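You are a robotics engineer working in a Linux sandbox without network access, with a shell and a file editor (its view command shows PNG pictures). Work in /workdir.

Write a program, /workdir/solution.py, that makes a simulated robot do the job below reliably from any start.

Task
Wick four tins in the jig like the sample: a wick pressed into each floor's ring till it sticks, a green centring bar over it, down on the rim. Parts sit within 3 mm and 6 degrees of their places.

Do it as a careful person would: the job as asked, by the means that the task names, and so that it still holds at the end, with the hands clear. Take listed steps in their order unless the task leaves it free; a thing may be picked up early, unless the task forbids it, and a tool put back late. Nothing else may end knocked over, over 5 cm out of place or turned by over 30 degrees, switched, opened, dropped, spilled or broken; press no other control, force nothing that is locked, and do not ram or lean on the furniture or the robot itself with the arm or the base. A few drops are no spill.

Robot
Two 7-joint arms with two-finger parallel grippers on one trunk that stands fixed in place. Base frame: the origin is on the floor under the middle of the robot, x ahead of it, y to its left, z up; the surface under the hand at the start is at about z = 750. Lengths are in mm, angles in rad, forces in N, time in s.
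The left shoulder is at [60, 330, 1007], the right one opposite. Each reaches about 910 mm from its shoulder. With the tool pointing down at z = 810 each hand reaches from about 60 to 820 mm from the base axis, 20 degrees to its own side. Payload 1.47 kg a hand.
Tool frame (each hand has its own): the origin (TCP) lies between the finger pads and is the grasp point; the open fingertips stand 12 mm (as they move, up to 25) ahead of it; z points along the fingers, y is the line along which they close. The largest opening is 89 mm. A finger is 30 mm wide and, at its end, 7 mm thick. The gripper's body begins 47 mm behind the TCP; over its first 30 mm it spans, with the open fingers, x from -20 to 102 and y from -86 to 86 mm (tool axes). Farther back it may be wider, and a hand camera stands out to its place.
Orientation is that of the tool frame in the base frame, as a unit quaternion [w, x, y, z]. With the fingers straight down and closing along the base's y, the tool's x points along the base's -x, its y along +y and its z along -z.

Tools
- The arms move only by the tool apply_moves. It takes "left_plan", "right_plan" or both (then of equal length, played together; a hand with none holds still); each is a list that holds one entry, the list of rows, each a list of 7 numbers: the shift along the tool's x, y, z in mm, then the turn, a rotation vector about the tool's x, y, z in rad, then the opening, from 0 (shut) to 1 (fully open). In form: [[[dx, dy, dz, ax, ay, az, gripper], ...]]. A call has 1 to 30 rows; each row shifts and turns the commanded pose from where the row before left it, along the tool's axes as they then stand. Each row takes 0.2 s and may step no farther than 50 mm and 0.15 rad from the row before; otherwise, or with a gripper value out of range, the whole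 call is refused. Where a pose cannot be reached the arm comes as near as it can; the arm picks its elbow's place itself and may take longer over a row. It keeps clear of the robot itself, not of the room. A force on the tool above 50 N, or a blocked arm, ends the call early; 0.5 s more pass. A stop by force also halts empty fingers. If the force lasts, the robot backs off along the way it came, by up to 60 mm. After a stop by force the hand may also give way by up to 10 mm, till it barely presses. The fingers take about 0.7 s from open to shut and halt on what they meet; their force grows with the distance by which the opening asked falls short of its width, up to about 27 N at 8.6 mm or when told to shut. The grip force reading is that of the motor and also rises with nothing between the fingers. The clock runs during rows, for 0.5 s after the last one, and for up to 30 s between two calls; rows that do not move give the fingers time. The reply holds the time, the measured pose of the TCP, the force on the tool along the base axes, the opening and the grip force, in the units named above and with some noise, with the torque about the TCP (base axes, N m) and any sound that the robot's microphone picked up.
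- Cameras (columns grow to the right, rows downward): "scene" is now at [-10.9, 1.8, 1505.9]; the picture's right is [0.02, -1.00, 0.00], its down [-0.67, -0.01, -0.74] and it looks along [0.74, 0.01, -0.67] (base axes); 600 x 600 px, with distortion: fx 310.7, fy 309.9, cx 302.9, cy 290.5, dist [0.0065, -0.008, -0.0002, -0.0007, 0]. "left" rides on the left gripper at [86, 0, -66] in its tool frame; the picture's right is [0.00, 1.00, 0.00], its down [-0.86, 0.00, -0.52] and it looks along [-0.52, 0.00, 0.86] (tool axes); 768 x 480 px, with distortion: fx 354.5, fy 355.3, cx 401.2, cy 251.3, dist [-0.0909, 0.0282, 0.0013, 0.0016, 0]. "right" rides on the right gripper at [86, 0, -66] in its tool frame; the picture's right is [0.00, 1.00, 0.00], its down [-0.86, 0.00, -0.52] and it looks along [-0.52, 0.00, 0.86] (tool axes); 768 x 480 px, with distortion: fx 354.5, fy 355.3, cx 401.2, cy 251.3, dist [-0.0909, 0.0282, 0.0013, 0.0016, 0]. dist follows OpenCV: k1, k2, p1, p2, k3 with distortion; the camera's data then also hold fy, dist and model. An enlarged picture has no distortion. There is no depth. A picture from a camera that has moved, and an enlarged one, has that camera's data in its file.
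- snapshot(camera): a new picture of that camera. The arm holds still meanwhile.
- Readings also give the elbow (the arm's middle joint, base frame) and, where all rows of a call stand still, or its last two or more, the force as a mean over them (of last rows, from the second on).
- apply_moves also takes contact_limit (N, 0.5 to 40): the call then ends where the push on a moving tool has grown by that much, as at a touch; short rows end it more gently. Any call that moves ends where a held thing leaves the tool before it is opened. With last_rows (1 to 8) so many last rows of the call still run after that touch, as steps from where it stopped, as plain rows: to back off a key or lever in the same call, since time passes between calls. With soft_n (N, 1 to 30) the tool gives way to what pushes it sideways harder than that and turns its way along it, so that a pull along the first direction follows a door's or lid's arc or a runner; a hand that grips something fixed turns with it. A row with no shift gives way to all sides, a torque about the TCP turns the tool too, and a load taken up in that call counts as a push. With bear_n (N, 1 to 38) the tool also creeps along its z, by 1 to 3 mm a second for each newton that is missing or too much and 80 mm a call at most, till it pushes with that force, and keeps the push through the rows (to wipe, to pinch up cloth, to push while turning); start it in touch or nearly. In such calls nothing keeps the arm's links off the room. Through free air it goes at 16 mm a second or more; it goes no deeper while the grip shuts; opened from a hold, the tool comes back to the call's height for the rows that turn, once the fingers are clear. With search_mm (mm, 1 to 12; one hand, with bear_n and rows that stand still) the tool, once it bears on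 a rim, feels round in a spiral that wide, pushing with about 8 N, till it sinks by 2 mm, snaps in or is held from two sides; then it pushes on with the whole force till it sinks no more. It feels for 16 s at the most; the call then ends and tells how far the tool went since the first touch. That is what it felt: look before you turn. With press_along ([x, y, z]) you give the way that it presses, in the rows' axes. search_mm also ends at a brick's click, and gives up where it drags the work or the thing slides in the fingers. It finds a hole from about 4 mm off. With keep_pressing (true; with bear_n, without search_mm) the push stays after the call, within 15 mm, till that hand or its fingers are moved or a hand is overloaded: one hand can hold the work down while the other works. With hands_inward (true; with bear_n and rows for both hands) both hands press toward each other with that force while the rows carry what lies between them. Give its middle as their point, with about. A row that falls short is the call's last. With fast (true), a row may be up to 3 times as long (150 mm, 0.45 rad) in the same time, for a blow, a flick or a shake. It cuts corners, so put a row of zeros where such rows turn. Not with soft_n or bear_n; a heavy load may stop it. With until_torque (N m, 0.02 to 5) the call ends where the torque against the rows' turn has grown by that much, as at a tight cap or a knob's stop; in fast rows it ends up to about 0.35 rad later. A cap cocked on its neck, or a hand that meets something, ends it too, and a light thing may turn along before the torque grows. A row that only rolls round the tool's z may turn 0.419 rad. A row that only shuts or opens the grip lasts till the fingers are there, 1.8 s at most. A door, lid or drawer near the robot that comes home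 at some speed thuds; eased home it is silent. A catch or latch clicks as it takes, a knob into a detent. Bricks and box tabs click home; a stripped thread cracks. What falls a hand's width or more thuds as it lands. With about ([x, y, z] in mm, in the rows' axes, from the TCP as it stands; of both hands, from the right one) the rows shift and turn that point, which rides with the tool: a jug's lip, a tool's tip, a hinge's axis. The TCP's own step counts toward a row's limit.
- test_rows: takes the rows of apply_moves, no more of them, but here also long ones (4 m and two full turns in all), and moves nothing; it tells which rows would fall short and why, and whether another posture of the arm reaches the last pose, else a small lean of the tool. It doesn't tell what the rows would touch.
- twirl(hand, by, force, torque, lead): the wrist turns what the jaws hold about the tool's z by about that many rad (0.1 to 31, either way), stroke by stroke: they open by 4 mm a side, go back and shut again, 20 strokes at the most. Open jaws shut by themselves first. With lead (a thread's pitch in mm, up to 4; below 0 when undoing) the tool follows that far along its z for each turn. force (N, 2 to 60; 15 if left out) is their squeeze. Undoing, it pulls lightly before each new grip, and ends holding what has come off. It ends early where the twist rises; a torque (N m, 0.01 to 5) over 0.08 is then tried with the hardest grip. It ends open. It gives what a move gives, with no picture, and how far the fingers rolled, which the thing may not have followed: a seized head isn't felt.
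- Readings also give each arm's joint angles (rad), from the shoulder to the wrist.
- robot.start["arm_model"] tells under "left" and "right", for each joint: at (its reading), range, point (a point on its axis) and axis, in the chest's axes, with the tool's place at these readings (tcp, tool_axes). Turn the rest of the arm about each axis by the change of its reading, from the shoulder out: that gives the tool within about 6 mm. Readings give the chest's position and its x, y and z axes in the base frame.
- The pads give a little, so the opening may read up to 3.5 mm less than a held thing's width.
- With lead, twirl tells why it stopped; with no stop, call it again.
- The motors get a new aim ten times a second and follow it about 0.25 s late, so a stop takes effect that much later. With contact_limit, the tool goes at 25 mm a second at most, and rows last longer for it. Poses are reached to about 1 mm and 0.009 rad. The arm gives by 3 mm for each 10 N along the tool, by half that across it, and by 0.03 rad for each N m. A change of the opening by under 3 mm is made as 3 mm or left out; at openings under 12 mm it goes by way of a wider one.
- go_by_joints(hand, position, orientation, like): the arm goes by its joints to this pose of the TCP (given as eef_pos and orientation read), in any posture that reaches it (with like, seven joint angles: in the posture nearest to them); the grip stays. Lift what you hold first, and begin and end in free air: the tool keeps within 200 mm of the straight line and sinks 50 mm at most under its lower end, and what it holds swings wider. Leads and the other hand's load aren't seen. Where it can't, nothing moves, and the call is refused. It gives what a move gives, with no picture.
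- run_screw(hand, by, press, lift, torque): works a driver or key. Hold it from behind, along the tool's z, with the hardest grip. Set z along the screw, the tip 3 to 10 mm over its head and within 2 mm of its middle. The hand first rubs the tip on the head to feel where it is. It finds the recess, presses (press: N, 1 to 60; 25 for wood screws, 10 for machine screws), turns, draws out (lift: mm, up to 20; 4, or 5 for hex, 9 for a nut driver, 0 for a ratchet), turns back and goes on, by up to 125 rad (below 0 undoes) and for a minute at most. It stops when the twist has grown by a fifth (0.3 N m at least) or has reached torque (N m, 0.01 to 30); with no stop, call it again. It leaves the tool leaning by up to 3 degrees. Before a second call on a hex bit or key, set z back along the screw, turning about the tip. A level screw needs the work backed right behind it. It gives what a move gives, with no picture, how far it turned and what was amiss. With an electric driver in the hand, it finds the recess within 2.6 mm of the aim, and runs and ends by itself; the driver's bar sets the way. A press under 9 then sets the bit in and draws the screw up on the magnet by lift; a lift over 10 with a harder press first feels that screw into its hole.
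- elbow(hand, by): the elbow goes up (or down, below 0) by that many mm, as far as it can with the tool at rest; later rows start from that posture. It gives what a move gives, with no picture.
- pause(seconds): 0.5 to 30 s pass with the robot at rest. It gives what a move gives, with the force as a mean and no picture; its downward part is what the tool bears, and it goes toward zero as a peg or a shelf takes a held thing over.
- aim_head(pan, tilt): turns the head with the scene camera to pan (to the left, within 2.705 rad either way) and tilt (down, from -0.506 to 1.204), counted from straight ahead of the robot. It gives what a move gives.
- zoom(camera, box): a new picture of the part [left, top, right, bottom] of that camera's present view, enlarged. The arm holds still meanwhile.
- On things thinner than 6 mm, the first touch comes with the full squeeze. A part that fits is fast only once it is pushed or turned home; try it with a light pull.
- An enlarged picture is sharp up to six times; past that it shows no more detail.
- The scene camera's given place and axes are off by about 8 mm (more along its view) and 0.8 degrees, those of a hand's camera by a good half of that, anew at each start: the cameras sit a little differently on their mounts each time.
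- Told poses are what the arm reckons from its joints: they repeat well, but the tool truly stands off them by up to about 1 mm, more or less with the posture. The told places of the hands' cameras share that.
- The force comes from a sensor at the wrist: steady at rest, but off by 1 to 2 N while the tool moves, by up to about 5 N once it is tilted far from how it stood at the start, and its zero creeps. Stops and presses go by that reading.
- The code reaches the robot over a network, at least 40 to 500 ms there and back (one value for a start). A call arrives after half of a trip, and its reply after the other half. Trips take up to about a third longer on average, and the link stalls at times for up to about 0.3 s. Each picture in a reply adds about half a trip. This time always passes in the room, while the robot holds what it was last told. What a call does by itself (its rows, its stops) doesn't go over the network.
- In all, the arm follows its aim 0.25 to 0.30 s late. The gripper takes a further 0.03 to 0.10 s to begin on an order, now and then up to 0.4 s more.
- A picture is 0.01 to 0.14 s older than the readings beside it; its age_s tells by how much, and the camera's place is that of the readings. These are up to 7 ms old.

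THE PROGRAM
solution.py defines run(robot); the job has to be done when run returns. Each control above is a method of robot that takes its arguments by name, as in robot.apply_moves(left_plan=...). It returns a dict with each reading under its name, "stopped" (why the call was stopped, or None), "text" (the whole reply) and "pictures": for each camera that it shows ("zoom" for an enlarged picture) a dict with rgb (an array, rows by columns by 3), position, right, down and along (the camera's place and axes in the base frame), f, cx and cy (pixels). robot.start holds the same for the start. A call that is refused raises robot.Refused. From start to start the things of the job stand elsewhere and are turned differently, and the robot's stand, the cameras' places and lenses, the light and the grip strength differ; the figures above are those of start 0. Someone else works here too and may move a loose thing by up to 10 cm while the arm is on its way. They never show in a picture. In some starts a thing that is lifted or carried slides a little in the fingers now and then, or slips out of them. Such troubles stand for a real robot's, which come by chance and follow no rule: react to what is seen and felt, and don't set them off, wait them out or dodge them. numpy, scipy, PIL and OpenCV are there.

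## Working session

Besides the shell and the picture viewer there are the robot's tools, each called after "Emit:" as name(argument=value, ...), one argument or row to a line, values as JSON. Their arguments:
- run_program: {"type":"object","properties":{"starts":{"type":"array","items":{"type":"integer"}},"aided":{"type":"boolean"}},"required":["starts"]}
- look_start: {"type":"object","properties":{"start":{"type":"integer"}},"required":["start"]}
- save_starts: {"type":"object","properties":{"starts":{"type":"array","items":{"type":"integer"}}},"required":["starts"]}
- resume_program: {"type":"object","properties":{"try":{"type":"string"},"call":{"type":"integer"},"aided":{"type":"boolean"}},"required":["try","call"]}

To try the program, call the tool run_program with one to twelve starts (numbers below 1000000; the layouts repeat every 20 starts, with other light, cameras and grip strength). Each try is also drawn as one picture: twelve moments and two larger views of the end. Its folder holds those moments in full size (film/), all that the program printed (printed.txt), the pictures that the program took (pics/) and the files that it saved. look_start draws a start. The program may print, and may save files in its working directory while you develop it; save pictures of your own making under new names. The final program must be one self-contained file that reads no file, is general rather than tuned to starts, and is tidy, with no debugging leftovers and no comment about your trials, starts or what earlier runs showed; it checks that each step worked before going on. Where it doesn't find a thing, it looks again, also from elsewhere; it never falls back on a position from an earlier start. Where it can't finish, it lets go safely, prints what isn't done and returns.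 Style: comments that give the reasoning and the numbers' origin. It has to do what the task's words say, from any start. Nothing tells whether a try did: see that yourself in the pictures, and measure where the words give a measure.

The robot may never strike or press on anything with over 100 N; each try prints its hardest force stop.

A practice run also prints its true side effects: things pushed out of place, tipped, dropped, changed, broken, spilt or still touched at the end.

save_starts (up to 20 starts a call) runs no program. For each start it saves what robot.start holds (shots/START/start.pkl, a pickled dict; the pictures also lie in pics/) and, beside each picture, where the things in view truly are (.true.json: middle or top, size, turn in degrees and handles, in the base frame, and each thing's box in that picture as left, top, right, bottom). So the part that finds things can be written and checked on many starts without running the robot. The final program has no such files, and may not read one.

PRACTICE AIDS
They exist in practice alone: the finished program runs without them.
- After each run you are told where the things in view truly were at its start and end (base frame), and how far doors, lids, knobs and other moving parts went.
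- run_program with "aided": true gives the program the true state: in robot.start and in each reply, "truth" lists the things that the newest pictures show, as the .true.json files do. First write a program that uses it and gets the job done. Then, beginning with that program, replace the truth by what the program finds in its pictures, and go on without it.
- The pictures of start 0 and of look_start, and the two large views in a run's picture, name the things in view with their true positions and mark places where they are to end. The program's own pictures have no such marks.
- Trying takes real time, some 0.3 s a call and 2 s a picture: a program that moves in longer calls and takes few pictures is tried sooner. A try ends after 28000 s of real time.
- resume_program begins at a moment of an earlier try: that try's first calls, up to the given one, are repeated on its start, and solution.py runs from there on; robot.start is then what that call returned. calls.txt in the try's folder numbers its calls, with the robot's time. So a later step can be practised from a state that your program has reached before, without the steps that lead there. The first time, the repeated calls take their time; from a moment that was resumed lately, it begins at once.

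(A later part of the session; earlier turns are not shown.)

```bash
cd /workdir; sed -n 1,300p src/p5_job.py
```

```text
# ------------------------------------------------------------------------------------- the job

ROUNDS = 24                                 # of looking and working, before giving up
SCAN_HEIGHT = 290.                          # of the camera: a stick is then three pixels wide
# Camera places from the jig's middle. The first set shows twice over where parts are laid out,
# the others also where one may have been pushed or have fallen.
SCAN_SPOTS = [(-30, 380), (-200, 330), (-190, 120), (-10, 110), (-110, 0), (20, -70), (50, -210),
              (-190, -150), (-150, -330), (10, -350)]
MORE_LEFT = [(-70, -150), (70, 20), (-260, 0), (-80, 230), (50, 250), (-120, 480)]
MORE_RIGHT = [(-60, -60), (70, -300), (-240, -280), (-70, -470)]
# The hand's turn, height and lean: the camera has to see the jig from all sides.
CALIBRATION_POSES = [(3.14, 150, .4), (4.2, 130, 0), (3.14, 125, 0), (2.2, 130, 0), (1.4, 180, -.3), (.7, 150, 0)]
SEAT = {TIN: 0., WICK: TIN_FLOOR, BAR: TIN_HEIGHT - BOSS}       # of each foot over the tin's
PRESS = 1.5                                 # N: takes the sticker; from 4 N the stick may slide in the pads
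ROLLS = (0., 0., .003, -.003, 0., .005, -.005, 0.)              # the hand's level is known to 5 mrad
PULL = 2.8                                  # shows clearly, and leaves the tin deep in its pocket

Grasp = namedtuple('Grasp', 'tool jaws width')


def released(width):
    """Only a little wider: farther open, the fingertips could catch inside a rim."""
    return max(width + 8, 16.)


def grasps(part):
    """Sets of equally good grasps with level jaws, each with a penalty for being unusual."""
    kind, pose = part.kind, part.pose
    upright = pose.tilt < .05
    leans = np.arange(0, .56, .05) if upright and kind is not BAR else np.arange(-.6, .56, .1 + .05 * (not upright))

    def grasp(point, yaw, lean, jaws, width):
        R = attitude(yaw, lean)
        return Grasp(Pose(point - PINCH * R[:, 2], R), jaws, width)

    if kind is BAR:
        level = abs(pose.R[2, 0]) < .15
        for quarter, lean, slide, narrow in product(range(0, 4, 1 if level else 2), leans, (0, 9, -9, 22, -22), (0, 1)):
            yaw, penalty = pose.yaw + quarter * np.pi / 2, 30 * abs(lean) + abs(slide) + 8 * narrow
            if quarter % 2 == 0:                # across its middle, the fingertips 2.6 mm over a rim
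                point = part.middle + slide * pose.R[:, 0] + 8 * UP
                yield penalty, [grasp(point, yaw, lean, 28. if narrow else kind.jaws, kind.width)]
            elif abs(slide) < 10 and not narrow:        # by its ends, so that leaning rolls it
                yield penalty + 40, [grasp(part.middle + slide * heading(yaw), yaw, lean, 89., 2 * BAR_HALF)]
        return
    yaws = [np.arange(36) * np.pi / 18] if upright else [[pose.yaw], [pose.yaw + np.pi]]
    for (rank, pinch), lean, some, narrow in product(enumerate(kind.pinches), leans, yaws, (0, 1)):
        jaws = kind.width + 10 if narrow else kind.jaws
        yield (15 * rank + 40 * abs(lean) + 8 * narrow,
               [grasp(pose(pinch * UP), yaw, lean, jaws, kind.width) for yaw in some])


class Pocket:
    def __init__(self, centre):
        self.centre, self.floor, self.parts = centre, None, {}
        self.pressed = self.proven = False      # its wick: pressed home, and seen to hold a pull

    def place_of(self, kind):
        """Wick and bar go by the tin, which has a millimetre of play in the pocket."""
        base = self.parts[TIN].pose if TIN in self.parts and kind is not TIN else self.floor
        return Pose(base.p + SEAT[kind] * UP, self.floor.R)

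    def seats(self, part, slack=1.):
        """Whether the part sits in its place here, upright to within the task's 6 degrees."""
        offset = part.pose.p - self.place_of(part.kind).p
        return np.hypot(*offset[:2]) < slack * part.kind.play and abs(offset[2]) < 3 and part.pose.tilt < .1

    def ready_for(self, kind):
        return {TIN: True, WICK: TIN in self.parts, BAR: WICK in self.parts and self.pressed}[kind]


class Job:
    def __init__(self, robot):
        self.left, self.right = Arm(robot, 'left'), Arm(robot, 'right')
        self.arm = self.right               # the one that is out over the table
        self.table, self.jig = TABLE, None
        # The pockets farthest from the wicks and bars come first, so nothing is carried over them.
        self.pockets = [Pocket(c) for c in sorted(pocket_centres(), key=lambda c: (-c[1], -c[0]))]
        self.loose, self.fixtures, self.first_places = [], [], []
        self.held = self.hold = None        # the part in the fingers, and its pose in the tool frame

    # ---- getting about

    def blocks(self, *but):
        parts = self.loose + [part for pocket in self.pockets for part in pocket.parts.values()]
        return self.fixtures + [block_round(part) for part in parts if part not in but]

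    def route(self, goal):
        """Empty, the hand goes above everything; loaded, by the lowest way, lest a part fall far."""
        arm = self.arm
        points = hand_points(max(arm.opening, 89 * arm.grip))
        if self.held:
            points = np.concatenate([points, self.hold(hull_points(self.held.kind))])
            step, bulges, floor, blocks = 20., (0, 50, -50, 110, -110), SPARE, self.blocks(self.held)
        else:
            step, bulges, floor, blocks = 40., (0,), TALLEST, []
        routes = []
        for bulge in bulges:
            poses = arm.path(goal, step, bulge)
            z = np.array([pose.p[2] + lift_needed(pose(points), blocks, self.table + floor) for pose in poses])
            z = np.maximum(ndimage.maximum_filter1d(z, 3), min(arm.aim.p[2], goal.p[2]))    # corners get cut
            z[[0, -1]] = np.maximum(z[[0, -1]], [arm.aim.p[2], goal.p[2]])
            rows = np.arange(len(z))
            z = np.max(z - 25 * np.abs(rows - rows[:, None]), 1)    # no steeper than 25 mm a row
            poses = [Pose(at(pose.p, height), pose.R) for pose, height in zip(poses, z)]
            beyond = sum(not arm.reaches(pose) for pose in poses)
            routes.append((np.sum(z - z.min() + 30) + 1000 * beyond, poses))
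        return min(routes, key=lambda route: route[0])[1]

    def travel(self, goal):
        arm, poses = self.arm, self.route(goal)
        if poses[0].p[2] > arm.aim.p[2] + 1:
            arm.rise(poses[0].p[2] - arm.aim.p[2])
        if arm.can_follow(poses[1:]):
            arm.play(arm.steps(poses[1], 49.) + poses[2:])
        else:
            arm.change_posture(poses[-1], self.table + 230)
        if arm.aim.p[2] > goal.p[2] + 1:
            arm.line(goal, 25.)

    def use(self, arm):
        """The other arm goes out to its own side, away from the work."""
        if arm is not self.arm:
            self.travel(self.arm.posed(np.array([230., 560. * self.arm.sign, 1080.]), .7))
            self.arm = arm

    def hover(self, tool):
        return Pose(at(tool.p, max(self.table + 130, tool.p[2] + 50)), tool.R)

    # ---- choosing how to hold a part

    def stance(self, arm, part, grasp, blocks):
        """What it costs to have the hand there, for tight room and an awkward turn, and the grasp,
        raised as far as it takes to keep the fingertips off what the part lies on."""
        tool, jaws, width = grasp
        if not (arm.reaches(tool) and arm.reaches(self.hover(tool))):
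            return np.inf, None
        tips = tool(np.concatenate(finger_boxes(width) + finger_boxes(jaws)))
        sink = max(part.points[:, 2].min() + .8 - tips[:, 2].min(), 0)
        tool = tool.moved(sink * UP)
        points = tool(hand_points(jaws))
        gap = clearance(points, [block for block in blocks if beside(tool.p[None], block)[0] < 300])
        if sink > 12 or gap < .5 or points[:, 2].min() < self.table + .5:
            return np.inf, None
        return max(10 - gap, 0) + 2 * abs(arm.turn_of(tool) - part.kind.turn), Grasp(tool, jaws, width)

    def stance_at(self, arm, part, hold, width, goal):
        """The easiest stance for setting the part down at the goal, leaning the hand to right it."""
        up = hold.R[:, 2]
        if part.kind is BAR and width < BAR_HALF:       # held across, it can only be levelled
            up = np.cross(hold.R[:, 0], Y) * np.sign(-hold.R[0, 0])
        lean = np.clip(np.arctan2(-up[0], -up[2]), -.95, .56)
        hosts = [host for pocket in self.pockets if apart(pocket.floor.p, goal.p) < 5 for host in pocket.parts.values()]
        blocks, options = self.blocks(part, *hosts), [(np.inf, None)]
        turns = 4 if hosts and part.kind is BAR else 24         # bars go square to the jig
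        for yaw in goal.yaw + np.arange(turns) * 2 * np.pi / turns:
            tool = Pose(goal.p, attitude(yaw, lean))
            there = Part(part.kind, tool * hold)
            tilt = there.pose.tilt              # within 0.42 of a face, a part falls back onto it
            if (tilt > .1 and hosts) or abs(wrap(tilt, np.pi / 2) if part.kind is BAR else tilt) > .42:
                break
            shift = goal.p - at(there.middle, there.points[:, 2].min())
            there.pose = there.pose.moved(shift)
            cost, grasp = self.stance(arm, there, Grasp(tool.moved(shift), released(width), width), blocks)
            options.append((cost + 100 * tilt, grasp and grasp.tool))
        return min(options, key=lambda option: option[0])

    def choose_grasp(self, arm, part, goals):
        """The best grasp from which the part can be set down at one of the goals, and that goal."""
        blocks, best = self.blocks(part, *self.tins_round(part)), (np.inf, None, None)
        for penalty, options in sorted(grasps(part), key=lambda option: option[0]):
            if penalty > best[0]:
                break
            cost, grasp = min((self.stance(arm, part, grasp, blocks) for grasp in options), key=lambda o: o[0])
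            for goal in goals if cost + penalty < best[0] else []:
                more = self.stance_at(arm, part, grasp.tool.inverse() * part.pose, grasp.width, goal)[0]
                if more < np.inf:
                    best = min(best, (cost + penalty + more, grasp, goal), key=lambda option: option[0])
                    break
        return best[1:]

    def tins_round(self, part):
        """The tin in whose middle a wick stands, if any: the fingers have room in its mouth."""
        return [pocket.parts[TIN] for pocket in self.pockets
                if part.kind is WICK and TIN in pocket.parts and pocket.seats(part, 2.)]

    def free_spots(self, part):
        """Bare table for a part: between the places where parts first stood, clear of all else."""
        places = [first.pose.p for first in self.first_places]
        plate = [Block(first.pose, np.full(2, 30.), 30., self.table + PLATE_TOP)
                 for first in self.first_places if first.kind is WICK]
        spots = np.array([at(a + s * (b - a), self.table) for a, b in combinations(places, 2)
                          for s in np.linspace(0, 1, 6)]).reshape(-1, 3)
        room = np.min([beside(spots, block) for block in self.blocks(part) + plate], 0)
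        beyond = np.maximum(np.linalg.norm((spots - self.left.shoulder)[:, :2], axis=1) - 620, 0)
        cost = np.linalg.norm(spots - part.pose.p, axis=1) + 5 * np.maximum(70 - room, 0) + 10 * beyond
        chosen = []
        for k in np.argsort(cost):
            if room[k] > 42 and all(apart(spots[k], other.p) > 30 for other in chosen):
                chosen.append(Pose(spots[k]))
        return chosen[:6]

    # ---- looking

    def scan(self, arm, spots, height=SCAN_HEIGHT):
        self.use(arm)
        arm.grip, views = 0., []
        for spot in spots:
            self.travel(arm.viewpoint(at(spot, self.table + height)))
            views.append(arm.look())
        return views

    def circle_jig(self, arm, jig):
        self.use(arm)
        arm.grip, views = 0., []
        for turn, height, lean in CALIBRATION_POSES:
            self.travel(arm.nearest(at(jig.p, TABLE + height), turn, lean))
            views.append(arm.look())
        return views

    def find_and_calibrate(self):
        for x in (480, 580, 400):
            views = self.scan(self.left, [(x, y) for y in (400, 140, -120)], 430)
            for jig in find_jig(Plan(views, (250, -400), (900, 650)), TABLE):
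                jig, fix, support = calibrate(self.circle_jig(self.left, jig), jig, 10.)
                if support > .5:
                    self.left.fix, self.table = fix, jig.p[2] - JIG_TOP
                    self.right.fix = calibrate(self.circle_jig(self.right, jig), jig, .3)[1]
                    self.place_jig(jig)
                    return
        raise Mishap('the jig was not found')

    def place_jig(self, jig):
        self.jig = jig
        for pocket in self.pockets:
            pocket.floor = jig * Pose(pocket.centre - (JIG_TOP - POCKET_FLOOR) * UP)
        self.fixtures = [Block(jig, np.full(2, JIG_HALF), 8., jig.p[2]),
                         Block(Pose(jig.p + SAMPLE_PLACE), SAMPLE_HALF, 8., self.table + TALLEST)]

    def follow_jig(self, views, tins, guess):
        """The jig slides at 2 to 3 N, so it creeps as tins go in. Tells whether it was seen."""
        for view in views:
            view.rims = [tin.pose(TIN_HEIGHT * UP) for tin in tins]
        jig, support = fit_flat(views, jig_outline, guess, (4., 2., 1.))
        if support > .45:
            self.place_jig(jig)
        return support > .45

    def take_stock(self):
        """Finds everything anew, and sorts the parts into those in their places and the rest."""
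        views = self.scan(self.left, self.jig.p[:2] + SCAN_SPOTS)
        stock = Stock(views, self.jig)
        if not self.follow_jig(views, stock.of(TIN), self.jig):
            if not any(self.follow_jig(views, stock.of(TIN), jig) for jig in find_jig(stock.plan, self.table)):
                raise Mishap('the jig is not where it was')
            stock = Stock(views, self.jig)
        if not stock.complete():
            views += self.scan(self.left, self.jig.p[:2] + MORE_LEFT)
            views += self.scan(self.right, self.jig.p[:2] + MORE_RIGHT)
            stock = Stock(views, self.jig)
        self.loose = list(stock.parts)
        for pocket in self.pockets:
            pocket.parts = {}
            for part in stock.parts:            # tins, then wicks, then bars; from afar with more slack
                if pocket.ready_for(part.kind) and pocket.seats(part, 2.):
                    self.enter(part, pocket)
            pocket.pressed &= WICK in pocket.parts
        self.first_places = self.first_places or [Part(part.kind, part.pose) for part in self.loose]

    def enter(self, part, pocket):
        self.loose = [other for other in self.loose if other is not part]
        pocket.parts[part.kind] = part

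    def measure(self, part, where, reach=4.):
        """Looks closely at a part where it is thought to be, and corrects its place."""
        outline = stick_outline if self.tins_round(part) else OUTLINES[part.kind]   # the wall hides a tab
        pose, support = fit_flat([self.arm.look(part.points)], outline, part.pose, (reach, 2.5, 1.5, 1.))
        if support < .3:
            raise Mishap(f'the {part.kind.name} is not {where}')
        part.pose = pose

    def check_hold(self):
        """A part may slide or swivel between the pads, and the pads have some play to the side.
        Sees how it lies there now."""
        arm, kind, hold = self.arm, self.held.kind, self.hold
        view = arm.look(arm.pose(hold(hull_points(kind))))

        def attempt(slide, swivel, freedom):
            def shifted(x):
                return hold.moved([x[0], x[1], x[2] + slide], (x[3] + swivel) * Y, PINCH * UP)
            x, support = fit([view], OUTLINES[kind], lambda x: arm.pose * shifted(x),
                             [1, 1.5, 3 * freedom, .04 * freedom], (4., 2., 1.))
            return support, shifted(x)

        support, self.hold = attempt(0, 0, .01)
        starts = [(0, 0)] if support > .7 else [(0, .12), (0, -.12), *product(range(-5, 21, 5), [0])]
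        most, moved = max((attempt(*start, 1) for start in starts), key=lambda option: option[0])
        if max(most, support) < .35:
            raise Mishap(f'the {kind.name} is not seen in the fingers')
        if most > support + .1 and np.abs(moved(hull_points(kind)) - hold(hull_points(kind))).max() > 2:
```

```bash
cd /workdir; sed -n 301,600p src/p5_job.py
```

```text
            self.hold = moved

    # ---- taking and putting

    def approach(self, part, grasp):
        """Comes down round the part with open fingers, gently, in case something has been moved."""
        arm, relative = self.arm, part.pose.inverse() * grasp.tool

        def fresh(where, reach):
            yaw = part.pose.yaw
            self.measure(part, where, reach)
            if part.kind is not BAR and part.pose.tilt < .05:   # a round thing's turn means nothing
                part.pose = part.pose.moved(0, (yaw - part.pose.yaw) * UP)
            return part.pose * relative

        arm.grip = grasp.jaws / 89
        self.travel(self.hover(grasp.tool))
        tool = fresh('where it was', 7.)
        arm.line(Pose(at(tool.p, arm.aim.p[2] - 15), tool.R))
        if arm.line(tool, 20., contact_limit=5):
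            raise Mishap(f'the hand met something on its way to the {part.kind.name}')
        if not self.tins_round(part):
            tool = fresh('between the fingers', 4.)
        if apart(tool.p, arm.pose.p) > 1.5:
            arm.settle(tool)

    def close_on(self, part, width):
        """Shuts the fingers, and notes the part's pose in the tool frame: they centre and square it."""
        arm = self.arm
        arm.jaws(0.)
        if abs(arm.opening - width) > min(4, width / 2):
            raise Mishap(f'the fingers missed the {part.kind.name}')
        hold = arm.pose.inverse() * part.pose
        axis, flank = hold.R[:, 2], hold.R[:, np.argmax(np.abs(hold.R[1]))]
        across = flank * np.sign(flank[1]) if part.kind is BAR else unit(Y - axis[1] * axis)
        hold = hold.moved(0, rotvec(swing_onto(across, Y)), PINCH * UP)
        self.hold = hold.moved(-Part(part.kind, hold).middle[1] * Y)

    def pick(self, part, grasp):
        self.approach(part, grasp)
        self.close_on(part, grasp.width)
        self.held = part

    def hand_for(self, foot, roll=0.):
        """The hand's pose at which the held part stands upright at `foot`, with no needless turn."""
        now = self.arm.pose * self.hold
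        upright = rot(roll * at(self.arm.pose.R[:, 0], 0)) @ swing_onto(now.R[:, 2], UP) @ now.R
        return Pose(foot, upright) * self.hold.inverse()

    def carry(self, goal, above):
        tool = self.stance_at(self.arm, self.held, self.hold, self.arm.opening, goal)[1]
        if tool is None:
            raise Mishap(f'there is no room for the hand with the {self.held.kind.name}')
        self.travel(tool.moved(above * UP))
        return tool

    def bring(self, goal, above):
        self.carry(goal, above)
        self.check_hold()
        self.arm.settle(self.hand_for(goal.p + above * UP))

    def lower(self, height, step, limit=3.):
        """Takes the held part's foot straight down to this height, or till it meets something.
        Gives how far it stayed above."""
        arm = self.arm
        arm.line(arm.aim.moved((height - (arm.aim * self.hold).p[2]) * UP), step, contact_limit=limit)
        return (arm.pose * self.hold).p[2] - height

    def let_go(self, part, level):
        """Opens, and notes that the part will stand at this level."""
        now = self.arm.pose * self.hold
        part.pose, self.held = Pose(at(now.p, level), rot(now.yaw * UP)), None
        self.arm.jaws(released(self.arm.opening) / 89)

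    def seat(self, part, pocket):
        """Rises, and sees that the part has stayed in its place."""
        self.arm.line(self.hover(self.arm.aim), 20.)
        self.measure(part, 'in its place')
        if part.kind is TIN:
            tins = [other.parts[TIN] for other in self.pockets if TIN in other.parts]
            self.follow_jig([self.arm.look()], tins + [part], self.jig)
        if not pocket.seats(part):
            raise Mishap(f'the {part.kind.name} is off its place')
        self.enter(part, pocket)

    def put_down(self, spot):
        """Lets go a millimetre over the table, so that a wick's sticker is not pressed onto it."""
        self.arm.line(self.carry(spot, SPARE).moved(UP), 2.5, contact_limit=2.)
        self.let_go(self.held, self.table)
        self.arm.line(self.hover(self.arm.aim), 20.)

    def shift(self, part):
        """Stands a part on a free spot, with whichever arm can. Tells whether one could."""
        for arm in (self.left, self.right):
            grasp, spot = self.choose_grasp(arm, part, self.free_spots(part))
            if grasp:
                self.use(arm)
                self.pick(part, grasp)
                self.put_down(spot)
                return True
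        return False

    def tidy(self):
        """Stands one of the parts that lie askew or on the jig on the table, from the top down.
        Tells whether it did."""
        strays = [part for part in self.loose if part.pose.tilt > .05 or part.pose.p[2] > self.table + PLATE_TOP + 2]
        return any(self.shift(part) for part in sorted(strays, key=lambda part: (BAR, TIN, WICK).index(part.kind)))

    def standing(self, kind):
        return [part for part in self.loose if part.kind is kind and part.pose.tilt < .05]

    def fetch(self, kind, pocket):
        """Takes a loose part of the kind with the left hand, the handiest first."""
        for part in sorted(self.standing(kind), key=lambda part: 2 * apart(part.pose.p, self.jig.p)
                           + apart(part.pose.p, self.left.shoulder)):
            grasp = self.choose_grasp(self.left, part, [pocket.place_of(kind)])[0]
            if (not grasp or grasp.width > 70) and self.shift(part):    # by its ends, a bar can't be seated
                grasp = self.choose_grasp(self.left, part, [pocket.place_of(kind)])[0]
            if grasp:
                self.use(self.left)
                self.pick(part, grasp)
                return part
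        raise Mishap(f'neither hand gets at a {kind.name}')

    # ---- the three steps

    def set_tin(self, pocket):
        tin, floor = self.fetch(TIN, pocket), pocket.floor.p[2]
        self.bring(pocket.floor, JIG_TOP - POCKET_FLOOR + SPARE)
        if self.lower(floor - .5, 1.5, 8.) > JIG_TOP - POCKET_FLOOR - CHAMFER:
            raise Mishap('the tin does not go into its pocket')
        self.let_go(tin, floor)
        self.seat(tin, pocket)

    def press_home(self, wick, pocket):
        floor = pocket.place_of(WICK).p[2]
        self.arm.press(PRESS)
        if (self.arm.pose * self.hold).p[2] > floor + 3:
            raise Mishap('the wick did not reach the floor of its tin')
        self.let_go(wick, floor)

    def press_into_ring(self, wick, pocket, roll=0.):
        """The ring leaves the tab 0.9 mm of play, and the sticker has to land flat."""
        self.measure(pocket.parts[TIN], 'in its pocket')
        self.arm.settle(self.hand_for(pocket.place_of(WICK).p + 2 * UP, roll), level=True)
        self.press_home(wick, pocket)

    def rim_height(self, tin):
        """Over where it belongs; the rim's size in the picture tells."""
        x, support = fit([self.arm.look(tin.points)], tin_outline, tin.pose.moved, [2, 2, 4], (4., 2., 1.))
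        if support < .3:
            raise Mishap('the tin is not seen round its wick')
        return x[2]

    def lifts_tin(self, tin):
        """A light pull on the wick: one that sticks takes its tin along."""
        arm = self.arm
        start, before = arm.pose.p, self.rim_height(tin)
        arm.line(Pose(start + PULL * UP, arm.aim.R))
        return self.rim_height(tin) - before > max(arm.pose.p[2] - start[2], 2.) / 2

    def find_tab(self):
        """Sees where the tab of the wick in the fingers truly is."""
        now = self.arm.pose * self.hold
        pose, support = fit_flat([self.arm.look(now(hull_points(WICK)))], wick_outline, now, (2.5, 1.5, .8))
        if support > .4:
            self.hold = self.arm.pose.inverse() * pose

    def set_wick(self, pocket):
        """Press, let go, try with a pull. As a pull can loosen the sticker, a press always comes last."""
        wick = pocket.parts.get(WICK)
        if wick:
            grasp = self.choose_grasp(self.left, wick, [pocket.place_of(WICK)])[0]
            if not grasp:
                raise Mishap('there is no room for the hand at a wick')
            self.use(self.left)
            self.approach(wick, grasp)
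        else:
            wick = self.fetch(WICK, pocket)
            self.bring(pocket.place_of(WICK), TIN_HEIGHT - TIN_FLOOR + SPARE)
            self.press_into_ring(wick, pocket)
        for roll in ROLLS:
            self.close_on(wick, WICK.width)
            pocket.proven = self.lifts_tin(pocket.parts[TIN])
            if pocket.proven:
                self.press_home(wick, pocket)
                break
            self.arm.rise(10, 4.)
            self.find_tab()
            self.press_into_ring(wick, pocket, roll)
        self.measure(pocket.parts[TIN], 'in its pocket')
        self.seat(wick, pocket)
        pocket.pressed = True

    def set_bar(self, pocket):
        bar, tin, place = self.fetch(BAR, pocket), pocket.parts[TIN], pocket.place_of(BAR)
        place = place.moved(at(pocket.parts[WICK].pose.p - place.p, 0) / 2)     # between stick and rim
        self.bring(place, WICK_LENGTH + TIN_FLOOR - SEAT[BAR] + SPARE)
        seat = place.p[2]
        if self.lower(seat + 25, 2.5) > 3 or self.lower(seat + 9, 4.) > 3:      # the funnel finds the tip
            raise Mishap('the bar does not go over its wick')
        view = self.arm.look(tin.points)
        view.hide((self.arm.pose * self.hold)(hull_points(BAR)))
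        rim, support = fit_flat([view], tin_outline, tin.pose, (3., 1.5, .8))
        if support > .3:
            tin.pose = rim
        for along in (0., 1., -1., 2., -2.):    # the boss has a millimetre of play inside the rim
            self.arm.settle(self.hand_for(at(tin.pose.p, seat + 9) + along * self.arm.pose.R[:, 0]))
            if self.lower(seat - 1, 1.) < 3.5:
                break
        else:
            raise Mishap('the bar does not go down on the rim')
        self.let_go(bar, seat)
        self.seat(bar, pocket)

    # ---- the whole

    def steps_left(self):
        return [(kind, pocket) for kind in (TIN, WICK, BAR) for pocket in self.pockets
                if kind not in pocket.parts or kind is WICK and not pocket.pressed]

    def can_do(self, kind, pocket):
        in_the_way = any(np.min(np.linalg.norm((part.points - pocket.floor.p)[:, :2], axis=1)) < MOUTH
                         for part in self.loose)
        return pocket.ready_for(kind) and not in_the_way and (kind in pocket.parts or self.standing(kind))

    def free_hand(self):
        """After a mishap: puts down what is still held, else just opens, and rises."""
        arm, part = self.arm, self.held
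        for pocket in self.pockets:             # what was carried may have struck a bare wick
            if part and BAR not in pocket.parts and apart(arm.pose.p, pocket.floor.p) < 80:
                pocket.pressed = False
        with suppress(Mishap, StopIteration):
            if part and arm.opening > part.kind.width / 2:
                part.pose = arm.pose * self.hold
                self.put_down(next(spot for spot in self.free_spots(part)
                                   if self.stance_at(arm, part, self.hold, arm.opening, spot)[1]))
        self.held = None
        with suppress(Mishap):
            if arm.grip == 0 and arm.opening > 1:
                arm.jaws(released(arm.opening) / 89)
        with suppress(Mishap):
            arm.rise(max(self.table + 130 - arm.aim.p[2], 0), 20.)

    def work(self):
        """Each round begins with a fresh look, so the last one checks the finished job."""
        steps, idle = {TIN: self.set_tin, WICK: self.set_wick, BAR: self.set_bar}, 0
        for _ in range(ROUNDS):
            try:
                if not self.jig:
                    self.find_and_calibrate()
                self.take_stock()
                if not self.steps_left() or idle == 2:
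                    return
                if self.tidy():
                    continue
                idle += 1
                for kind, pocket in self.steps_left():
                    if self.can_do(kind, pocket):
                        idle = 0
                        steps[kind](pocket)
            except Mishap as mishap:
                print(f'Looking again, since {mishap}.')
                self.free_hand()

    def report(self):
        left = [f'{kind.name} {self.pockets.index(pocket) + 1}' for kind, pocket in self.steps_left()]
        print('Not done: ' + ', '.join(left) if left else 'All four tins are wicked.')
        for number, pocket in enumerate(self.pockets, 1):
            if pocket.pressed and not pocket.proven:
                print(f'Wick {number} is pressed in, but has not held a pull.')


def run(robot):
    job = Job(robot)
    job.work()
    job.report()
```

```bash
cd /workdir; cat dev/debug.py; echo -------; cat dev/x2.py; echo ------; cat dev/x4.py; echo -----; cat dev/track.py
```

```text
# ===== dev layer =====
import json as _json, time as _time, traceback as _tb
_log = open('log.txt', 'w'); _meta = open('meta.jsonl', 'w')
np.set_printoptions(precision=1, suppress=True, linewidth=250)
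STATE = dict(t=0, truth=[], tag='', job=None, seen={})
NAMES = {'tin': 'candle tin', 'wick': 'tabbed wick', 'bar': 'centring bar'}
def LOG(*a): _log.write(' '.join(map(str, a)) + '\n'); _log.flush()
def true_near(kind, p):
    l = [t for t in STATE['truth'] if t['name'] == NAMES[kind.name]]
    return min(l, key=lambda t: np.linalg.norm(np.array(t['centre']) - p)) if l else None
def versus(kind, pose):
    c = pose(UP * {'tin': 21, 'wick': 38, 'bar': 8}[kind.name]); t = true_near(kind, c)
    return f"[{kind.name} {pose.p} tilt {np.degrees(pose.tilt):.1f}" + (f" err {c - t['centre']} truetilt {t['tilt']}]" if t else "]")
class Spy:
    def __init__(s, r): s.r = r; s.start = r.start; s.Refused = r.Refused; s.n = 0
    def __getattr__(s, name):
        def call(**k):
            rep = getattr(s.r, name)(**k); s.n += 1
            STATE['t'] = rep.get('t', STATE['t']); STATE['truth'] = rep.get('truth') or STATE['truth']; STATE['n'] = s.n
            if name == 'apply_moves':
                side = 'left' if 'left_plan' in k else 'right'
                LOG(f"    #{s.n} {side[0]} t={rep['t']} n={len(k[side+'_plan'][0])} at={rep[side+'_eef_pos']} F={rep[side+'_force']} op={rep[side+'_opening']} J={np.round(rep[side+'_joint angles'],1)}",
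                    {a: b for a, b in k.items() if a in ('bear_n', 'contact_limit')} or '', (rep['stopped'] or '')[:90], *[l[:200] for l in rep['text'].split('\n') if 'reach' in l or 'sound' in l or 'hear' in l])
            return rep
        return call
_look = Arm.look
def look(self, points=None):
    v = _look(self, points); q = Rotation.from_matrix(self.pose.R).as_quat()
    job = STATE['job']
    _meta.write(_json.dumps(dict(tag=STATE['tag'], n=STATE['n'], t=STATE['t'], side=self.side, p=self.pose.p.tolist(), q=[q[3], *q[:3]], opening=self.opening, fix=self.fix.tolist(),
                                 jig=job.jig and [*job.jig.p, job.jig.yaw], hold=job.hold and [*job.hold.p, *rotvec(job.hold.R)], truth=STATE['truth'])) + '\n'); _meta.flush()
    LOG(f"    #{STATE['n']} PIC {STATE['tag']}")
    return v
Arm.look = look
_fit = fit
def fit(*a, **k):
    r = _fit(*a, **k); STATE['fit'] = f"x={np.array2string(r[0], precision=2)} sup={r[1]:.2f}"; return r
def _wrap(name, after=None):
    f = getattr(Job, name)
    def g(self, *a, **k):
        STATE['job'] = self; old = STATE['tag']; STATE['tag'] = name + ''.join(' ' + x.kind.name for x in a if isinstance(x, Part)) + ''.join(' ' + x for x in a if isinstance(x, str))
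        tag = STATE['tag']; t0 = _time.process_time()
        try: r = f(self, *a, **k)
        except Mishap as m:
            LOG(f"!! {tag}: {m}", STATE.get('fit')); raise
        finally: STATE['tag'] = old
        LOG(f"{tag} ({_time.process_time() - t0:.1f}s):", after(self, r, *a) if after else '')
        return r
    setattr(Job, name, g)
def _held(j): return versus(j.held.kind, j.arm.pose * j.hold)
_wrap('find_and_calibrate', lambda j, r: f"{j.jig.p} yaw {j.jig.yaw:.3f} fix {j.left.fix[:3]} {j.left.fix[3:]*1e3} right {j.right.fix[:3]} {j.right.fix[3:]*1e3} {STATE['fit'][-8:]}")
_wrap('take_stock', lambda j, r: '\n  loose ' + '\n        '.join(versus(p.kind, p.pose) for p in j.loose) + '\n  seated ' + '\n         '.join(' '.join(versus(p.kind, p.pose) for p in k.parts.values()) for k in j.pockets))
_wrap('measure', lambda j, r, p, w: versus(p.kind, p.pose) + ' ' + STATE['fit'])
_wrap('check_hold', lambda j, r: _held(j) + ' ' + STATE['fit'])
_wrap('choose_grasp', lambda j, r, p, g: r and f"{r.p} turn {j.arm.turn_of(r):.2f} lean {yaw_and_lean(r.R)[1]:.2f}")
_wrap('rim_rise', lambda j, r, t: f"{STATE['fit']} {versus(TIN, t.pose.moved(r))}")
_wrap('find_tab', lambda j, r: _held(j) + ' ' + STATE['fit'])
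_wrap('lower', lambda j, r, f, *a: f"over {r:.1f} {_held(j)} {STATE['fit']}")
def _pressed(j, r, pocket, force, roll=0):
    STATE['presses'] = STATE.get('presses', '') + str(j.pockets.index(pocket) + 1)
    now = j.arm.pose * j.hold
    return f"F {force} roll {roll} over {now.p - pocket.place_of(WICK).p} tilt {(j.arm.pose.R.T @ at(now.R[:, 2], 0))[:2] * 1e3} " + versus(WICK, now)
_wrap('press_in', _pressed)
_wrap('hand_for', lambda j, r, f, *a: f"{f} {r.p}")
for _n in ('set_tin', 'set_wick', 'set_bar', 'shift', 'free_hand', 'put_down'): _wrap(_n)

def truth_parts(self, views):
    """Stands in for the finders."""
    seen = {}
    for m in [_json.loads(l) for l in open('meta.jsonl')][-len(views):]:
        for t in m['truth']: seen[t['name'], tuple(t.get('centre', ()))] = t
    out = []; off = self.jig.p - 11 * UP - [c for n, c in seen if n == 'wicking jig'][0]
    for kind, h in ((TIN, 21), (WICK, 38), (BAR, 8)):
        for (n, c), t in seen.items():
            if n == NAMES[kind.name] and t['tilt'] < 3:
                out.append(Part(kind, Pose(np.array(c) - h * UP + off, rot(np.radians(t['yaw']) * UP))))
    return out

def post_mortem(job):
    """Pulls at each wick above its bar: does the tin come up?"""
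    res = ''
    for pocket in job.pockets:
        if BAR not in pocket.parts or WICK not in pocket.parts: res += '?'; continue
        w, b, arm = pocket.parts[WICK], pocket.parts[BAR], job.left
        tool = arm.posed(at(w.pose.p, job.table + 15 + 58 + 25), 1.9); arm.grip = .2
        job.travel(tool.moved(15 * UP)); STATE['tag'] = 'pm'; arm.settle(tool); arm.jaws(0.)
        z0 = job.rim_rise(pocket.parts[TIN])[2]; arm.rise(4, 2.); z1 = job.rim_rise(pocket.parts[TIN])[2]
        res += 'S' if z1 - z0 > 2 else '-'
        arm.rise(-3.5, 1.); arm.jaws(.2); arm.rise(30)
    return res

def run(robot):
    job = Job(Spy(robot)); STATE['job'] = job
    if USE_TRUTH: Job.find_parts = truth_parts
    try:
        job.work(); job.report()
        print('presses', STATE.get('presses'), 't', STATE['t'], 'cpu', round(_time.process_time()))
        if POST: print('bonds', post_mortem(job))
    except Exception:
        print(_tb.format_exc()[-900:]); LOG(_tb.format_exc())
-------

# ---- experiment: several ways of pressing and testing, each judged by tilting the tin
def tilt_test(job, pocket):
    tin, arm = pocket.parts[TIN], job.left
    wick = pocket.parts.pop(WICK)
    tool = job.choose_grasp(tin, pocket.floor)
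    job.pick(tin, tool)
    arm.rise(90, 25.); up = arm.aim
    arm.play([up.moved(0, a * up.R[:, 1]) for a in np.linspace(.14, .7, 5)])
    arm.look(); t, w = true_near(TIN, arm.pose.p), true_near(WICK, arm.pose.p)
    arm.line(up); arm.settle(job.hand_for(pocket.floor.p + 16 * UP)); job.lower(pocket.floor.p[2] - .5, 2.5, 8.); job.let_go(); job.seat(tin, pocket)
    wick.pose = pocket.place_of(WICK)
    pocket.parts[WICK] = wick
    return abs(t['tilt'] - w['tilt']) < 3

def lift_test(job, pocket, by=2.8):
    arm, tin = job.left, pocket.parts[TIN]
    before = job.rim_rise(tin); start = arm.pose.p
    arm.line(Pose(start + by * UP, arm.aim.R))
    return '+' if job.rim_rise(tin)[2] - before[2] > (arm.pose.p[2] - start[2]) / 2 else '-', start

def trial(job, pocket, how, wick):
    arm, tin = job.left, pocket.parts[TIN]
    job.measure(tin, 'in its pocket'); foot = pocket.place_of(WICK).p; note = how
    arm.settle(job.hand_for(foot + (1.2 if how == 'N' else 2) * UP), level=True)
    if how != 'N': arm.press(1.5)
    if how in 'BC':
        r, start = lift_test(job, pocket); note += r
        if how == 'B': arm.line(Pose(at(arm.aim.p, start[2] + .2), arm.aim.R))
        else: arm.press(1.5)
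    job.let_go()
    if how == 'R':
        job.close_on(wick); r, start = lift_test(job, pocket, 3.5); note += r
        arm.line(Pose(at(arm.aim.p, start[2] + .4), arm.aim.R)); arm.jaws(.18)
    job.seat(wick, pocket)
    if how == 'D':
        job.measure(tin, 'in its pocket')
        retry(job, lambda: job.set_bar(pocket)); bar = pocket.parts.pop(BAR); job.loose.append(bar)
        tool = job.choose_grasp(bar, pocket.place_of(BAR)) if 0 else Pose(at(arm.aim.p, pocket.place_of(BAR).p[2] + 34), arm.aim.R)
        arm.line(tool, 20.); arm.settle(tool); job.held, job.hold = bar, job.close_on(bar); arm.rise(55, 5.)
        first = min((f for f in job.first_places if f.kind is BAR and all(apart(f.pose.p, b.pose.p) > 20 for b in job.loose if b is not bar)), key=lambda f: apart(f.pose.p, job.jig.p))
        job.put_down(first.pose)
    return note

def retry(job, f):
    try: return f()
    except Mishap: job.free_hand(); job.take_stock(); return f()

def run(robot):
    spy = Spy(robot); job = Job(spy); STATE['job'] = job; Job.find_parts = truth_parts
    try:
        job.arm = job.right; job.use(job.left); job.find_and_calibrate(); job.take_stock(); arm = job.left
        for pocket in job.pockets: retry(job, lambda: job.set_tin(pocket))
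    except Exception:
        print(_tb.format_exc()[-500:]); return
    for pocket, plan in zip(job.pockets, PLANS):
        notes = []
        try:
            wick = retry(job, lambda: job.fetch(WICK, pocket)); job.bring(pocket.place_of(WICK), TIN_HEIGHT - TIN_FLOOR + SPARE)
            for k, how in enumerate(plan):
                note = trial(job, pocket, how, wick)
                ok = tilt_test(job, pocket); notes.append(note + (':S' if ok else ':x'))
                if not ok or k == len(plan) - 1: break
                job.pick(wick, job.choose_grasp(wick, pocket.place_of(WICK))); a = arm.aim
                arm.play([a.moved(2 * a.R[:, 1]), a.moved(3 * a.R[:, 1] + UP), a.moved(2 * UP), a.moved(14 * UP)])
                notes[-1] += '!' if job.rim_rise(pocket.parts[TIN])[2] > 3 else ''
                job.find_tab()
        except Exception as e:
            notes.append(str(e)[:60]); LOG(_tb.format_exc()); job.free_hand()
        print(' '.join(notes))
------

# ---- experiment: scatter parts on purpose and scan
def drop(job, kind, foot, lean=0., roll=0., turn=None):
    arm = job.left
    cands = [p for p in job.loose if p.kind is kind and job.choose_grasp(p, job.pockets[0].place_of(kind).moved(60 * UP))]
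    if not cands: return
    part = min(cands, key=lambda p: apart(p.pose.p, job.jig.p))
    try:
        job.pick(part, job.choose_grasp(part, job.pockets[0].place_of(kind).moved(60 * UP)))
        tool = arm.posed(foot + UP * job.hold.p[2], turn or kind.turn)
        job.travel(Pose(at(tool.p, job.table + 170), tool.R))
        tool = tool.moved(0, lean * tool.R[:, 1] + roll * tool.R[:, 0], foot + 8 * UP)
        arm.line(Pose(at(tool.p, job.table + 170), tool.R)); arm.line(tool, 20., contact_limit=6)
        job.held = None; arm.jaws(min(1., (kind.width + 25) / 89))
    except Mishap as m: print(m)
    job.held = None; job.loose.remove(part)
    with suppress(Mishap): arm.line(Pose(at(arm.aim.p, job.table + 190), arm.aim.R)); arm.line(arm.posed(arm.aim.p, arm.turn_of(arm.aim)))

def wide(job):
    STATE['tag'] = 'wide'
    c = job.jig.p[:2]
    job.scan(job.left, c + SCAN_SPOTS); job.scan(job.left, c + MORE_LEFT); job.scan(job.right, c + MORE_RIGHT); job.use(job.left)

def run(robot):
    spy = Spy(robot); job = Job(spy); STATE['job'] = job; Job.find_parts = truth_parts
    try:
        job.arm = job.right; job.find_and_calibrate(); job.take_stock(); arm = job.left
        rng = np.random.default_rng(int(abs(robot.start['left_eef_pos'][0]) * 10)); r = lambda a: rng.uniform(-a, a)
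        J = lambda x, y, z: at(job.jig([x, y, 0]), job.table + z)
        for pocket in job.pockets[1:]:
            try: job.set_tin(pocket)
            except Mishap: job.free_hand(); job.take_stock()
        drop(job, TIN, J(55 + r(8), 85 + r(25), 42), r(.1))
        drop(job, WICK, J(-60 + r(30), -170 + r(20), 30), -.9, turn=2.5 + r(1))
        drop(job, WICK, J(47 + 26, -47 + r(8), 75), r(.1))
        drop(job, WICK, J(-47 + r(20), -92 + r(4), 70), r(.2))
        drop(job, WICK, J(r(10), r(10), 75), -.4)
        drop(job, BAR, J(-110 + r(30), 190 + r(30), 55), 0, .9 * np.sign(r(1)), turn=1.57)
        drop(job, BAR, J(-47 + r(15), 47 + r(15), 80), r(.5))
        drop(job, BAR, J(-98 + r(6), r(20), 75), 0, turn=2 + r(1))
        drop(job, BAR, J(-40 + r(40), 290 + r(30), 100), r(.3), .8, turn=1.57)
        wide(job)
    except Exception:
        print(_tb.format_exc()[-700:])
-----
import json,sys
# track.py run name : prints whenever the set of places of things with that name changes
ms=[json.loads(l) for l in open(f'/workdir/runs/{sys.argv[1]}/meta.jsonl')]
lo,hi=(int(sys.argv[3]),int(sys.argv[4])) if len(sys.argv)>3 else (0,9999)
seen=[]
for m in ms:
    new=[(tuple(int(c) for c in t['centre']),int(t['yaw']),t['tilt']) for t in m['truth'] if sys.argv[2] in t['name'] and 'centre' in t]
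    out=[n for n in new if n not in seen]; seen+=out
    if out and lo<=m['n']<=hi: print(m['n'],m['tag'][:22],[round(v) for v in m['p']],out)
```

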